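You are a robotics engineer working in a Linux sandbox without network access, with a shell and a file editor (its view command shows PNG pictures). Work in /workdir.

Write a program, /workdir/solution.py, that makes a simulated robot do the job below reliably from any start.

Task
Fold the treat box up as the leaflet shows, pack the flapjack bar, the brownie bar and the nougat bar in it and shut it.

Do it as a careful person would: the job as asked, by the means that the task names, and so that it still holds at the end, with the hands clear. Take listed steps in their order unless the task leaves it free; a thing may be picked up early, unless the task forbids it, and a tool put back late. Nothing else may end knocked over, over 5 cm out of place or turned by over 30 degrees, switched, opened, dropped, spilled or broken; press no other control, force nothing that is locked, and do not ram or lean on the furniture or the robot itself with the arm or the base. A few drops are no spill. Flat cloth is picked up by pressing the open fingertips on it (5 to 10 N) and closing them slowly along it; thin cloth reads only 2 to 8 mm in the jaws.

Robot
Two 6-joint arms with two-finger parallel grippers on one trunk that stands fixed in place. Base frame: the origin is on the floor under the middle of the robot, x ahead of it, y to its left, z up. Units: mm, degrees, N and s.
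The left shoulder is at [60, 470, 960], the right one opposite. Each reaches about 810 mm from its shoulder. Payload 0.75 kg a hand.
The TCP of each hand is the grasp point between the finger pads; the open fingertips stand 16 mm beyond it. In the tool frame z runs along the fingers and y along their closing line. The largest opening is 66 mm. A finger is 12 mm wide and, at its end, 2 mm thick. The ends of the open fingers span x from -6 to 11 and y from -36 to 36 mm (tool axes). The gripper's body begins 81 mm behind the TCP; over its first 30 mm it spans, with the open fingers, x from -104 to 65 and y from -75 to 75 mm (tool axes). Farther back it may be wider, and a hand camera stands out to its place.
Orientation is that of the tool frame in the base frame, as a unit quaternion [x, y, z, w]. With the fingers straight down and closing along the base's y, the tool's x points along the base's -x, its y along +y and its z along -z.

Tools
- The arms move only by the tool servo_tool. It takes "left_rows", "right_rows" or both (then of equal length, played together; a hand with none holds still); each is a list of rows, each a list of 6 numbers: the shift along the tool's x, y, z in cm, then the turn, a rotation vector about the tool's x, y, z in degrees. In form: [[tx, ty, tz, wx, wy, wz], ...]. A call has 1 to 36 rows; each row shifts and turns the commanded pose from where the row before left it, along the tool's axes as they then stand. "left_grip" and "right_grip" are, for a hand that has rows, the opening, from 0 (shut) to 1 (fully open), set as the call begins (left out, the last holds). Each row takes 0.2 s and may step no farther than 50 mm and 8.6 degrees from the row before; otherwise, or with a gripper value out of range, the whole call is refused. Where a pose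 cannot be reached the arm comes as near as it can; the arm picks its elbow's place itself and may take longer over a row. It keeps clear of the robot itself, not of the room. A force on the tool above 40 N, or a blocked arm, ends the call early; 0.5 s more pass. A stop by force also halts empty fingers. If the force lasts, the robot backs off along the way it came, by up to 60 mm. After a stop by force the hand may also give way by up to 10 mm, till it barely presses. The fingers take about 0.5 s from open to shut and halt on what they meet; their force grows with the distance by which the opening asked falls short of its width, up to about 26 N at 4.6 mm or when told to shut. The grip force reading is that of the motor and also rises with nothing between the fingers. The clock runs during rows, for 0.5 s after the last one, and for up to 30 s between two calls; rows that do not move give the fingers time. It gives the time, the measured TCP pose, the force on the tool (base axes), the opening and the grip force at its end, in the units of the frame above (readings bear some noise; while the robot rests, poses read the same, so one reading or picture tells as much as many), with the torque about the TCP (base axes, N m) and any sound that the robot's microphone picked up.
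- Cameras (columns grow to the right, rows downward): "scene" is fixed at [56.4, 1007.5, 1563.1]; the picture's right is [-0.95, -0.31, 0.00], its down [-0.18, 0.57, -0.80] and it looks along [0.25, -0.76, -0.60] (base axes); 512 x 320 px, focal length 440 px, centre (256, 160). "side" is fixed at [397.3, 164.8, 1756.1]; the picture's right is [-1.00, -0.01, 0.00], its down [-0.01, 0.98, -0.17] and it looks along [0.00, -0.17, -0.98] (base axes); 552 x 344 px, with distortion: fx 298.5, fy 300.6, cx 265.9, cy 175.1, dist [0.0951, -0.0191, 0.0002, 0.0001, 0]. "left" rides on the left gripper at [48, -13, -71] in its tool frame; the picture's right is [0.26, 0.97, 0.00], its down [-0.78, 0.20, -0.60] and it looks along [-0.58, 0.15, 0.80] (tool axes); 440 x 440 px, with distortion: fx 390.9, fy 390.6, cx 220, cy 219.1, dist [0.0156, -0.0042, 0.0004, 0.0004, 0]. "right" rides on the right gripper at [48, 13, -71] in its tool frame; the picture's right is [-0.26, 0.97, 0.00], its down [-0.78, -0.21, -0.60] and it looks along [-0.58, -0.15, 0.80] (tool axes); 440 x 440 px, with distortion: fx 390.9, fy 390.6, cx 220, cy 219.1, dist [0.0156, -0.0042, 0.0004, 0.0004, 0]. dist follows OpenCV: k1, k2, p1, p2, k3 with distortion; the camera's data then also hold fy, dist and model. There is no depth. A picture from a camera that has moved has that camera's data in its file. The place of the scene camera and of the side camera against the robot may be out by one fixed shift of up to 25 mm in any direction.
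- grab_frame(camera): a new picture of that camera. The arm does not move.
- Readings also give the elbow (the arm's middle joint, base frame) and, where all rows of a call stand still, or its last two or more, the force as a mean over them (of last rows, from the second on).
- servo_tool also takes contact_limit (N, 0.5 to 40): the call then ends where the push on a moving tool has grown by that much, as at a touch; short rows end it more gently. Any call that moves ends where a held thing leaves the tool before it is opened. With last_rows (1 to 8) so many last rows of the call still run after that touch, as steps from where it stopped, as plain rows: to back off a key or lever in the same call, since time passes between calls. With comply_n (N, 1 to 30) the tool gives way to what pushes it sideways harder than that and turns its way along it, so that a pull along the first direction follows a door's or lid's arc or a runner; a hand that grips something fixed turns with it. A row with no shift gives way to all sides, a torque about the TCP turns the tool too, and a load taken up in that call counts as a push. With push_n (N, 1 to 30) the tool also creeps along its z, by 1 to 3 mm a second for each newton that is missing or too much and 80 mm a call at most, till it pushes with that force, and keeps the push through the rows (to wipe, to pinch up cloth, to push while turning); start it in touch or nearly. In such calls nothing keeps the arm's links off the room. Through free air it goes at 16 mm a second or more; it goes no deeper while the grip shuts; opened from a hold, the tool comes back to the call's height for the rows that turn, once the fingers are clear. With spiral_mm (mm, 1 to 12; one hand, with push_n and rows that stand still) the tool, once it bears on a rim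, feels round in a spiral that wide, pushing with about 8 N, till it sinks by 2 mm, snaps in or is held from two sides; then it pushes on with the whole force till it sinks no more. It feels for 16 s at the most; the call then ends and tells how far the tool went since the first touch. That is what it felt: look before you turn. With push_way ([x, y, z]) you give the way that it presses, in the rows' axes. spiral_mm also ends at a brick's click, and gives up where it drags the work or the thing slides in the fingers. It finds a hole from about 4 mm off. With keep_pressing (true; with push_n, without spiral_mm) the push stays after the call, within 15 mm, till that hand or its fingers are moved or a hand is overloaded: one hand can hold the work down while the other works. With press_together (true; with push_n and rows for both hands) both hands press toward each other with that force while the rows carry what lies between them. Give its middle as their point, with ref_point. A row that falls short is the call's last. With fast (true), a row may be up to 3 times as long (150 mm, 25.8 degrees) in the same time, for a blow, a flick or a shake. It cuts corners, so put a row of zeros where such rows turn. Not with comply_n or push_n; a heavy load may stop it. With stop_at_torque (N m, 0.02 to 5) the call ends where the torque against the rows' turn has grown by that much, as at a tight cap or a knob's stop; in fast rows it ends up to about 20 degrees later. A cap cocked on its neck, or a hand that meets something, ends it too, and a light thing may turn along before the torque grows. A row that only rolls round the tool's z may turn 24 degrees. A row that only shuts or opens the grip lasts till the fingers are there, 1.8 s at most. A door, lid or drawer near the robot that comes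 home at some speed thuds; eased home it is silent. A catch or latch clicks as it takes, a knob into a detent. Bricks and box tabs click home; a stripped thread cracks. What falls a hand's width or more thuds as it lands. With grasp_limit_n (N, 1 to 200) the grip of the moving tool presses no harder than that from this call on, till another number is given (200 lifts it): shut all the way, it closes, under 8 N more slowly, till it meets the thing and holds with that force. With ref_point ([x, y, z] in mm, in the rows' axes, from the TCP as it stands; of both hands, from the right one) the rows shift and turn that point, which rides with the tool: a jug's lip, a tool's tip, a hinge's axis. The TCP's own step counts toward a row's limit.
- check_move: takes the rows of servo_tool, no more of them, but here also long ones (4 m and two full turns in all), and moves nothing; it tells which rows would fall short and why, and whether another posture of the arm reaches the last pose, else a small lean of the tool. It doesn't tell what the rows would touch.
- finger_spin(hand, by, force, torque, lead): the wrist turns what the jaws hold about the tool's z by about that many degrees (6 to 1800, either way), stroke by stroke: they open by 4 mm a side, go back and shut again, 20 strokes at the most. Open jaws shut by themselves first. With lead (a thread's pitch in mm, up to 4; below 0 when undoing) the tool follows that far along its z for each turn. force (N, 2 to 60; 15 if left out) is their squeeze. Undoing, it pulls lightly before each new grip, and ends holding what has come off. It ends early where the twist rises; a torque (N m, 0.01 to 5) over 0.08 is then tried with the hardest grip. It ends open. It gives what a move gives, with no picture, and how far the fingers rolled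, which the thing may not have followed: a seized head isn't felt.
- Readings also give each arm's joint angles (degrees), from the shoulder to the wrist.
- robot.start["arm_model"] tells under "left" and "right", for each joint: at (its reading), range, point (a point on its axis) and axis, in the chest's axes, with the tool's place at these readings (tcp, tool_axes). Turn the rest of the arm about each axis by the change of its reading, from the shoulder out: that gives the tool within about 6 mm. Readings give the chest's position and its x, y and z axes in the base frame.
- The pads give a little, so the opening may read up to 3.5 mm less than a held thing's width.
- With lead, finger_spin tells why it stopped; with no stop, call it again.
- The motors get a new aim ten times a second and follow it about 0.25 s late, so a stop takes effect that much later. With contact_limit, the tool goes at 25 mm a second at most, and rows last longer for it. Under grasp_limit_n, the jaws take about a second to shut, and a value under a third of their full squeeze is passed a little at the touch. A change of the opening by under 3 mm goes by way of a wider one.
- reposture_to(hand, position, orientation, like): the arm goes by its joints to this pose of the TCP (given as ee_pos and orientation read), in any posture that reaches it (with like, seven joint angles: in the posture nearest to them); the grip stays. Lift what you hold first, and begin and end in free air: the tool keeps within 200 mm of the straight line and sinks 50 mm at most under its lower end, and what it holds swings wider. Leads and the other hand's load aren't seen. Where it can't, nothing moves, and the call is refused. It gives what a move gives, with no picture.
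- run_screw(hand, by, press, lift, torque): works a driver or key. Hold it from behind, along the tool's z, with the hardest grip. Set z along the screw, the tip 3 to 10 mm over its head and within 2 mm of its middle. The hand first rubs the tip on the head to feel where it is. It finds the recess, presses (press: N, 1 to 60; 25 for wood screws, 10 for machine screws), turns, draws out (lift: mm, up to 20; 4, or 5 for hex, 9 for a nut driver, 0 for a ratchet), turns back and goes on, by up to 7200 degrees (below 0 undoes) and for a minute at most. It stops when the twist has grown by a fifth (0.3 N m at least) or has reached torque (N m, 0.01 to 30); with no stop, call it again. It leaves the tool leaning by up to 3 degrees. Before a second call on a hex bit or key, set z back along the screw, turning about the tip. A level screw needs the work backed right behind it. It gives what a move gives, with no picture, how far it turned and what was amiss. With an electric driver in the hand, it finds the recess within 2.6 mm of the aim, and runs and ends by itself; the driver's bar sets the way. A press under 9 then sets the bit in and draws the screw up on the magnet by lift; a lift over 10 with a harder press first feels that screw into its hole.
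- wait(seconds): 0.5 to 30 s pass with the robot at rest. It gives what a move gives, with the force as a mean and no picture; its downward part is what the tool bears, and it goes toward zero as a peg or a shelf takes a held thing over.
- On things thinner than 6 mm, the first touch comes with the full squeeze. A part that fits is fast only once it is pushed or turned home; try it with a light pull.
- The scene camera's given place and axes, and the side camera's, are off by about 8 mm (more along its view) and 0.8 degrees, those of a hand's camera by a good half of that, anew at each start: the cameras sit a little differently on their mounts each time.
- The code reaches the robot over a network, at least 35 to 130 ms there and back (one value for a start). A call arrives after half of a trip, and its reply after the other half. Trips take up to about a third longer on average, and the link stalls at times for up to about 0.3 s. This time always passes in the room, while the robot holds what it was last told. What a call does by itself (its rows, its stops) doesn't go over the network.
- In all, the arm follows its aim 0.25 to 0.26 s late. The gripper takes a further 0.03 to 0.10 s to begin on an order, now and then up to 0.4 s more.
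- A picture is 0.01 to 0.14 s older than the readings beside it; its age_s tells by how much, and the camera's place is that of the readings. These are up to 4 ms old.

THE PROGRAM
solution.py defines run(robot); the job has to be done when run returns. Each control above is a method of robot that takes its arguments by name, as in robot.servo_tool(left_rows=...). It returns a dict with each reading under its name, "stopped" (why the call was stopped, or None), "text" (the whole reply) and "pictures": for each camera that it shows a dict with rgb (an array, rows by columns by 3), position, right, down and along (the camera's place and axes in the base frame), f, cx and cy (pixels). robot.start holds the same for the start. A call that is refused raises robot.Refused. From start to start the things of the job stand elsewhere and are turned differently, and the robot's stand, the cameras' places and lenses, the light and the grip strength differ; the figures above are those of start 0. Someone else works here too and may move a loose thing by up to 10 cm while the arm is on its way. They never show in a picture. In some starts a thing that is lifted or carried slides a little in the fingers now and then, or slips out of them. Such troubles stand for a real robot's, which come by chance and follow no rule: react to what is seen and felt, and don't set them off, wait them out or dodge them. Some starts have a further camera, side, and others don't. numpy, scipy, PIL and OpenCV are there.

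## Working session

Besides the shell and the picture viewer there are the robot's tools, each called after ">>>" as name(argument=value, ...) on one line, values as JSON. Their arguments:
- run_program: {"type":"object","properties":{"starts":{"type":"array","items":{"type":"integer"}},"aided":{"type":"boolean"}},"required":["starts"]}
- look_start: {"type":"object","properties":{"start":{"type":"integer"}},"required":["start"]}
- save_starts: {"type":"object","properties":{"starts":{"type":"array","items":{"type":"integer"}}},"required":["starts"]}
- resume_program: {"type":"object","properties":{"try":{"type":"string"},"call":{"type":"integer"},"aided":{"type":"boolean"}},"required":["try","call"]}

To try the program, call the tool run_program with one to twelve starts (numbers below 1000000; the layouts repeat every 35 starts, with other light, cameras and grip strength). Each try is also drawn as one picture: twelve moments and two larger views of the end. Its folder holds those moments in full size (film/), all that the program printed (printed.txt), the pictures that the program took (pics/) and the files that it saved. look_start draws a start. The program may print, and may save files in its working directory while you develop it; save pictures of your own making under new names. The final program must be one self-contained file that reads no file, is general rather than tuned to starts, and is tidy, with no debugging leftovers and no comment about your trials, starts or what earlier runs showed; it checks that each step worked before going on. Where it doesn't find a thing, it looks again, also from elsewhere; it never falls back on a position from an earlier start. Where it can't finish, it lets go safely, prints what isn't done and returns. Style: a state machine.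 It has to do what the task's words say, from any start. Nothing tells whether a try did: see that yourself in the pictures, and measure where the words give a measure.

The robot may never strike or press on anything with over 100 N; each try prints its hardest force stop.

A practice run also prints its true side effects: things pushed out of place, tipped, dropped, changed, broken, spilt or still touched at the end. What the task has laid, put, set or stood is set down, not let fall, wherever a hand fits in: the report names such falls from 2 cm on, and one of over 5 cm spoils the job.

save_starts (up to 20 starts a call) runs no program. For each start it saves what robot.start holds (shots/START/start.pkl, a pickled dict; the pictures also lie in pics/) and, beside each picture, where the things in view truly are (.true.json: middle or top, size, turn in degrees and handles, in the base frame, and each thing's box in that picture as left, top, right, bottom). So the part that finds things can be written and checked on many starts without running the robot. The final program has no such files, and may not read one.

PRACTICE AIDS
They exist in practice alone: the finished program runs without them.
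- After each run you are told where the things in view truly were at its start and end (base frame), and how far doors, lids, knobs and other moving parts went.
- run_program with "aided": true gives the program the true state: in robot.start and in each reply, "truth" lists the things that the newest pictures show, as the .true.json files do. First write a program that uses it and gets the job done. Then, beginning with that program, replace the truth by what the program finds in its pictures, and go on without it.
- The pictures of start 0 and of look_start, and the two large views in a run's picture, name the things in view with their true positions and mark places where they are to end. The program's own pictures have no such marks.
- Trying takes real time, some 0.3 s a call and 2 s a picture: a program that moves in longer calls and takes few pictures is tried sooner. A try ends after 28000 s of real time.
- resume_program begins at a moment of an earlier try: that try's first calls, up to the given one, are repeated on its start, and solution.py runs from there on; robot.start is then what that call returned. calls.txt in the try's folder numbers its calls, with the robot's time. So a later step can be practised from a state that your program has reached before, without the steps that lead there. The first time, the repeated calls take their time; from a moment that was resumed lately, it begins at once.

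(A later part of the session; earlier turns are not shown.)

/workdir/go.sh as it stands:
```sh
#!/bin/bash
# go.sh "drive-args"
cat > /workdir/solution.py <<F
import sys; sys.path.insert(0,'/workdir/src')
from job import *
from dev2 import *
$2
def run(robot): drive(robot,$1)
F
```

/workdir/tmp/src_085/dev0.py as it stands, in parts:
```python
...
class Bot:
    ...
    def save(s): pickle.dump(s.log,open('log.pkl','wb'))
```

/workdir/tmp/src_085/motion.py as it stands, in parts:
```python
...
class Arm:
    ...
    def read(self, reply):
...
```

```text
truly, at the start (base frame, mm): treat box middle [401.0, 48.0, 741.0], turned 4.0 degrees; flapjack bar middle [337.0, -173.0, 752.0], turned 42.0 degrees; treat box inside top [401.0, 50.0, 743.0], turned 4.0 degrees; brownie bar middle [468.0, -188.0, 752.0], turned 67.0 degrees; nougat bar middle [657.0, -158.0, 749.0], turned 159.0 degrees; treat box left side middle [280.0, 40.0, 741.0], turned to 0.0 degrees (shut 90.0, open 0.0); treat box left back ear middle [273.0, 150.0, 741.0], turned to 0.0 degrees (shut 90.0, open 0.0); treat box back wall middle [394.0, 159.0, 741.0], turned to 0.0 degrees (shut 90.0, open 0.0); treat box front wall middle [408.0, -62.0, 742.0], turned to 0.0 degrees (shut 90.0, open 0.0); treat box left front ear middle [288.0, -72.0, 741.0], turned to -0.0 degrees (shut 90.0, open 0.0); treat box left lid wing middle [276.0, 260.0, 741.0], turned to 0.0 degrees (shut 90.0, open 0.0); treat box lid middle [386.0, 264.0, 741.0], turned to 0.0 degrees (shut 90.0, open 0.0); treat box right side middle [521.0, 56.0, 741.0], turned to -0.0 degrees (shut 90.0, open 0.0); treat box inner wall middle [412.0, -116.0, 741.0], turned to -0.0 degrees (shut 90.0, open 0.0); treat box wall top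 middle [410.0, -90.0, 742.0], turned to -0.0 degrees (shut 90.0, open 0.0); treat box right back ear middle [514.0, 166.0, 741.0], turned to 0.0 degrees (shut 90.0, open 0.0)
truly, at the end (base frame, mm): treat box middle [403.0, 22.0, 741.0], turned 1.0 degrees; flapjack bar middle [343.0, 30.0, 753.0], turned -89.0 degrees; treat box inside top [403.0, 23.0, 743.0], turned 1.0 degrees; brownie bar middle [405.0, 26.0, 753.0], turned -89.0 degrees; nougat bar middle [461.0, 31.0, 752.0], turned -90.0 degrees; thumb screw middle [465.0, 565.0, 763.0], turned 90.0 degrees; thumb screw middle [525.0, 565.0, 763.0], turned 90.0 degrees; treat box right back ear middle [472.0, 106.0, 766.0], turned to 89.4 degrees (shut 90.0, open 0.0); treat box back wall middle [402.0, 109.0, 766.0], turned to 87.5 degrees (shut 90.0, open 0.0); parts pad middle [465.0, 640.0, 750.0], turned -90.0 degrees; treat box wall top middle [404.0, -62.0, 789.0], turned to 93.5 degrees (shut 90.0, open 0.0); box leaflet middle [738.0, 119.0, 873.0], turned -96.0 degrees; camera cover middle [493.0, 670.0, 755.0], turned -90.0 degrees; treat box left back ear middle [333.0, 105.0, 766.0], turned to 89.4 degrees (shut 90.0, open 0.0); face plate middle [390.0, 670.0, 761.0], turned -90.0 degrees; treat box front wall middle [404.0, -65.0, 766.0], turned to 89.4 degrees (shut 90.0, open 0.0)
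truly, parts that move: treat box left side turns from 90 (shut) to 0 (open) degrees: 0 at the start, 0 to 142.9 on the way, 89.7 at the end; treat box left back ear turns from 90 (shut) to 0 (open) degrees: 0 at the start, -18.8 to 152 on the way, 89.4 at the end; treat box back wall turns from 90 (shut) to 0 (open) degrees: 0 at the start, -0.6 to 90.5 on the way, 87.5 at the end; treat box front wall turns from 90 (shut) to 0 (open) degrees: 0 at the start, -0.1 to 90.7 on the way, 89.4 at the end; treat box left front ear turns from 90 (shut) to 0 (open) degrees: -0 at the start, -18.9 to 145.1 on the way, 89.6 at the end; treat box left lid wing turns from 90 (shut) to 0 (open) degrees: 0 at the start, 0 to 168.2 on the way, 99 at the end; treat box lid turns from 90 (shut) to 0 (open) degrees: 0 at the start, -0.5 to 94.8 on the way, 94.8 at the end; treat box right side turns from 90 (shut) to 0 (open) degrees: -0 at the start, -0 to 146.6 on the way, 89.7 at the end

start 145: the program ran to its end; ended at 1905 s after 901 calls; force stops 0; side effects: none; picture: runs/086_start145/film.png
truly, at the start (base frame, mm): treat box middle [397.0, 81.0, 741.0], turned 25.0 degrees; flapjack bar middle [319.0, -250.0, 750.0], turned -113.0 degrees; treat box inside top [397.0, 82.0, 743.0], turned 25.0 degrees; brownie bar middle [427.0, -321.0, 750.0], turned 6.0 degrees; nougat bar middle [548.0, -175.0, 749.0], turned -38.0 degrees; treat box left side middle [289.0, 29.0, 741.0], turned to 0.0 degrees (shut 90.0, open 0.0); treat box left front ear middle [337.0, -73.0, 741.0], turned to -0.0 degrees (shut 90.0, open 0.0); treat box left back ear middle [241.0, 128.0, 741.0], turned to 0.0 degrees (shut 90.0, open 0.0); treat box front wall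 middle [445.0, -19.0, 741.0], turned to -0.0 degrees (shut 90.0, open 0.0); treat box back wall middle [350.0, 181.0, 741.0], turned to -0.0 degrees (shut 90.0, open 0.0); treat box wall top middle [457.0, -44.0, 741.0], turned to -0.0 degrees (shut 90.0, open 0.0); treat box inner wall middle [468.0, -68.0, 741.0], turned to -0.0 degrees (shut 90.0, open 0.0); treat box left lid wing middle [203.0, 231.0, 741.0], turned to 0.0 degrees (shut 90.0, open 0.0); treat box right side middle [506.0, 133.0, 741.0], turned to 0.0 degrees (shut 90.0, open 0.0); treat box lid middle [304.0, 276.0, 741.0], turned to -0.0 degrees (shut 90.0, open 0.0); treat box right front ear middle [555.0, 31.0, 741.0], turned to -0.0 degrees (shut 90.0, open 0.0)
truly, at the end (base frame, mm): treat box middle [407.0, 13.0, 741.0], turned 1.0 degrees; flapjack bar middle [347.0, 20.0, 753.0], turned -89.0 degrees; treat box inside top [407.0, 15.0, 743.0], turned 1.0 degrees; brownie bar middle [410.0, 19.0, 753.0], turned -89.0 degrees; nougat bar middle [464.0, 19.0, 752.0], turned 90.0 degrees; thumb screw middle [465.0, 465.0, 763.0], turned 90.0 degrees; thumb screw middle [525.0, 465.0, 763.0], turned 90.0 degrees; parts pad middle [465.0, 540.0, 750.0], turned -90.0 degrees; camera cover middle [493.0, 570.0, 755.0], turned -90.0 degrees; face plate middle [390.0, 570.0, 761.0], turned -90.0 degrees; treat box right back ear middle [475.0, 97.0, 766.0], turned to 89.4 degrees (shut 90.0, open 0.0); treat box back wall middle [406.0, 101.0, 766.0], turned to 87.5 degrees (shut 90.0, open 0.0); treat box wall top middle [408.0, -71.0, 789.0], turned to 93.4 degrees (shut 90.0, open 0.0); treat box right front ear middle [476.0, -69.0, 766.0], turned to 89.6 degrees (shut 90.0, open 0.0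); treat box front wall middle [408.0, -74.0, 766.0], turned to 89.4 degrees (shut 90.0, open 0.0); treat box left back ear middle [336.0, 95.0, 766.0], turned to 89.4 degrees (shut 90.0, open 0.0)
truly, parts that move: treat box left side turns from 90 (shut) to 0 (open) degrees: 0 at the start, 0 to 146.5 on the way, 89.8 at the end; treat box left front ear turns from 90 (shut) to 0 (open) degrees: -0 at the start, -27.9 to 144.9 on the way, 89.6 at the end; treat box left back ear turns from 90 (shut) to 0 (open) degrees: 0 at the start, -27.9 to 151.5 on the way, 89.4 at the end; treat box front wall turns from 90 (shut) to 0 (open) degrees: -0 at the start, -0 to 90.7 on the way, 89.4 at the end; treat box back wall turns from 90 (shut) to 0 (open) degrees: -0 at the start, -0.2 to 90.5 on the way, 87.5 at the end; treat box wall top turns from 90 (shut) to 0 (open) degrees: -0 at the start, -0 to 98.1 on the way, 93.4 at the end; treat box inner wall turns from 90 (shut) to 0 (open) degrees: -0 at the start, -0.1 to 107.3 on the way, 85.7 at the end; treat box left lid wing turns from 90 (shut) to 0 (open) degrees: 0 at the start, 0 to 161 on the way, 93.2 at the end

start 146: the program ran to its end; ended at 1837 s after 890 calls; force stops 0; side effects: none; picture: runs/086_start146/film.png
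truly, at the start (base frame, mm): treat box middle [427.0, 19.0, 742.0], turned -9.0 degrees; flapjack bar middle [281.0, -266.0, 750.0], turned -82.0 degrees; treat box inside top [427.0, 20.0, 743.0], turned -9.0 degrees; brownie bar middle [388.0, -225.0, 750.0], turned -32.0 degrees; nougat bar middle [520.0, -246.0, 749.0], turned 100.0 degrees; treat box left side middle [308.0, 38.0, 742.0], turned to -0.0 degrees (shut 90.0, open 0.0); treat box left front ear middle [290.0, -72.0, 742.0], turned to 0.0 degrees (shut 90.0, open 0.0); treat box front wall middle [409.0, -91.0, 742.0], turned to 0.0 degrees (shut 90.0, open 0.0); treat box left back ear middle [326.0, 147.0, 742.0], turned to -0.0 degrees (shut 90.0, open 0.0); treat box wall top middle [404.0, -118.0, 742.0], turned to 0.0 degrees (shut 90.0, open 0.0); treat box inner wall middle [400.0, -144.0, 742.0], turned to 0.0 degrees (shut 90.0, open 0.0); treat box back wall middle [445.0, 128.0, 742.0], turned to -0.1 degrees (shut 90.0, open 0.0); treat box right front ear middle [528.0, -112.0, 742.0], turned to 0.0 degrees (shut 90.0, open 0.0); treat box right side middle [546.0, -1.0, 742.0], turned to -0.0 degrees (shut 90.0, open 0.0); treat box left lid wing middle [354.0, 253.0, 741.0], turned to 0.0 degrees (shut 90.0, open 0.0); treat box lid middle [462.0, 232.0, 741.0], turned to 0.1 degrees (shut 90.0, open 0.0)
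truly, at the end (base frame, mm): treat box middle [403.0, 15.0, 741.0], turned 1.0 degrees; flapjack bar middle [343.0, 27.0, 753.0], turned -89.0 degrees; treat box inside top [403.0, 17.0, 743.0], turned 1.0 degrees; brownie bar middle [404.0, 25.0, 753.0], turned -89.0 degrees; nougat bar middle [462.0, 23.0, 752.0], turned 90.0 degrees; thumb screw middle [475.0, 465.0, 763.0], turned 90.0 degrees; thumb screw middle [415.0, 465.0, 763.0], turned 90.0 degrees; parts pad middle [415.0, 540.0, 750.0], turned -90.0 degrees; camera cover middle [443.0, 570.0, 755.0], turned -90.0 degrees; face plate middle [340.0, 570.0, 761.0], turned -90.0 degrees; treat box right back ear middle [472.0, 100.0, 766.0], turned to 89.4 degrees (shut 90.0, open 0.0); treat box back wall middle [402.0, 103.0, 766.0], turned to 87.5 degrees (shut 90.0, open 0.0); treat box wall top middle [404.0, -68.0, 789.0], turned to 93.6 degrees (shut 90.0, open 0.0); treat box right front ear middle [471.0, -67.0, 766.0], turned to 89.6 degrees (shut 90.0, open 0.0); treat box left back ear middle [333.0, 98.0, 766.0], turned to 89.4 degrees (shut 90.0, open 0.0); treat box front wall middle [404.0, -72.0, 766.0], turned to 89.4 degrees (shut 90.0, open 0.0)
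truly, parts that move: treat box left side turns from 90 (shut) to 0 (open) degrees: -0 at the start, -0 to 145.4 on the way, 89.7 at the end; treat box left front ear turns from 90 (shut) to 0 (open) degrees: 0 at the start, -26.4 to 143.5 on the way, 89.6 at the end; treat box front wall turns from 90 (shut) to 0 (open) degrees: 0 at the start, -0.1 to 90.8 on the way, 89.4 at the end; treat box left back ear turns from 90 (shut) to 0 (open) degrees: -0 at the start, -26.4 to 150.7 on the way, 89.4 at the end; treat box wall top turns from 90 (shut) to 0 (open) degrees: 0 at the start, 0 to 98.7 on the way, 93.6 at the end; treat box inner wall turns from 90 (shut) to 0 (open) degrees: 0 at the start, -0.1 to 109.3 on the way, 85.6 at the end; treat box back wall turns from 90 (shut) to 0 (open) degrees: -0.1 at the start, -0.3 to 90.5 on the way, 87.5 at the end; treat box right front ear turns from 90 (shut) to 0 (open) degrees: 0 at the start, -25.7 to 148.8 on the way, 89.6 at the end
```

```bash
cd /workdir && cat > ends.py <<'E'
import glob,sys
from PIL import Image,ImageDraw
ds=sorted(glob.glob('runs/%s_*'%sys.argv[1])); S=300
W=Image.new('RGB',(S*4,S*3))
for i,d in enumerate(ds):
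    t=open(d+'/printed.txt').read()
    if t: print(d,t)
    f=sorted(glob.glob(d+'/pics/*_left.png'),key=lambda f:int(f.split('/')[-1].split('_')[0]))
    im=Image.open(f[-1]).convert('RGB'); im.thumbnail((S,S)); ImageDraw.Draw(im).text((4,4),d[9:]+' '+f[-1].split('/')[-1],fill='yellow'); W.paste(im,(S*(i%4),S*(i//4)))
W.save('tmp/ends.png')
E
python3 ends.py 086
```

```text
(no output)
```

View /workdir/tmp/ends.png

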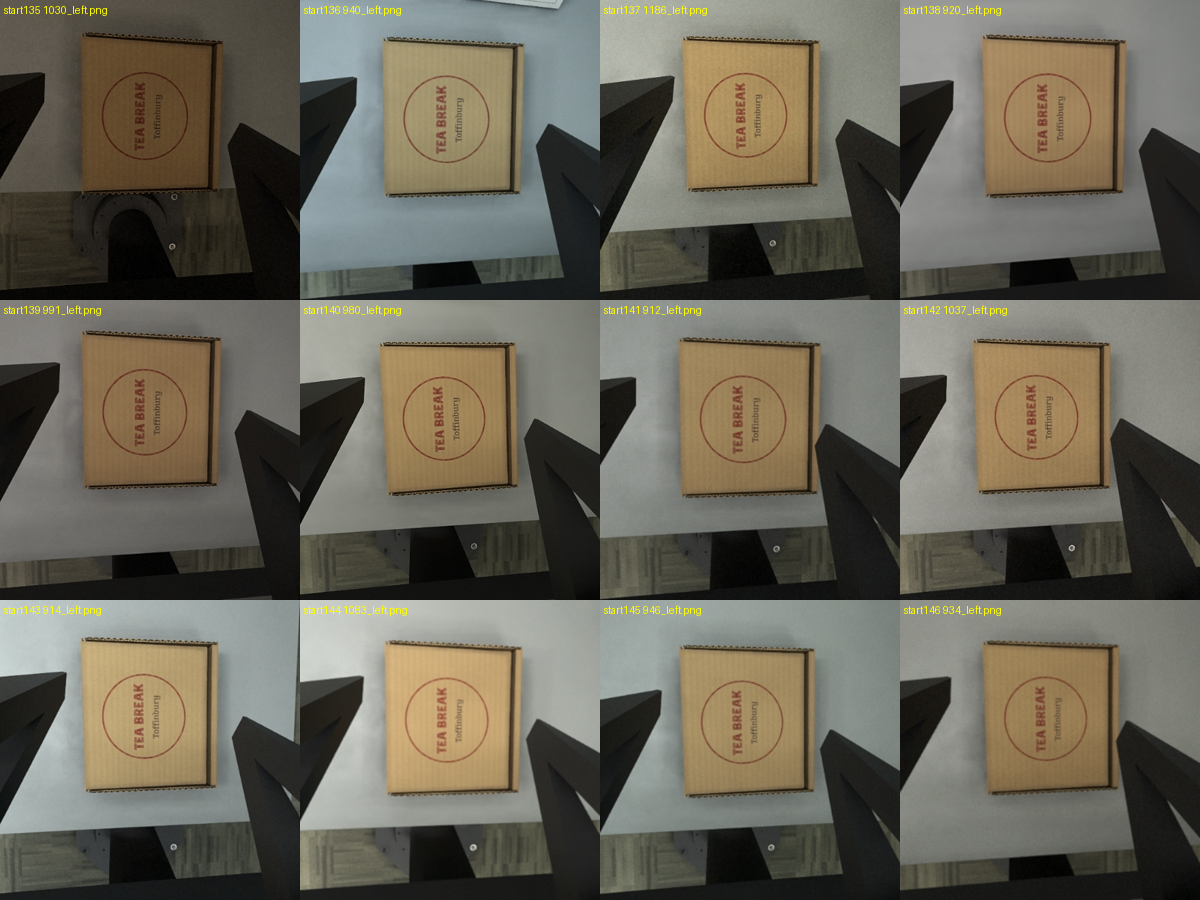

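```bash
cd /workdir && cmp solution.py tmp/built_085.py && ./go.sh "prep=prep" "def prep(j): j.eyes.fixed.remove('side')" && cat solution.py
```

```text
import sys; sys.path.insert(0,'/workdir/src')
from job import *
from dev2 import *
def prep(j): j.eyes.fixed.remove('side')
def run(robot): drive(robot,prep=prep)
```

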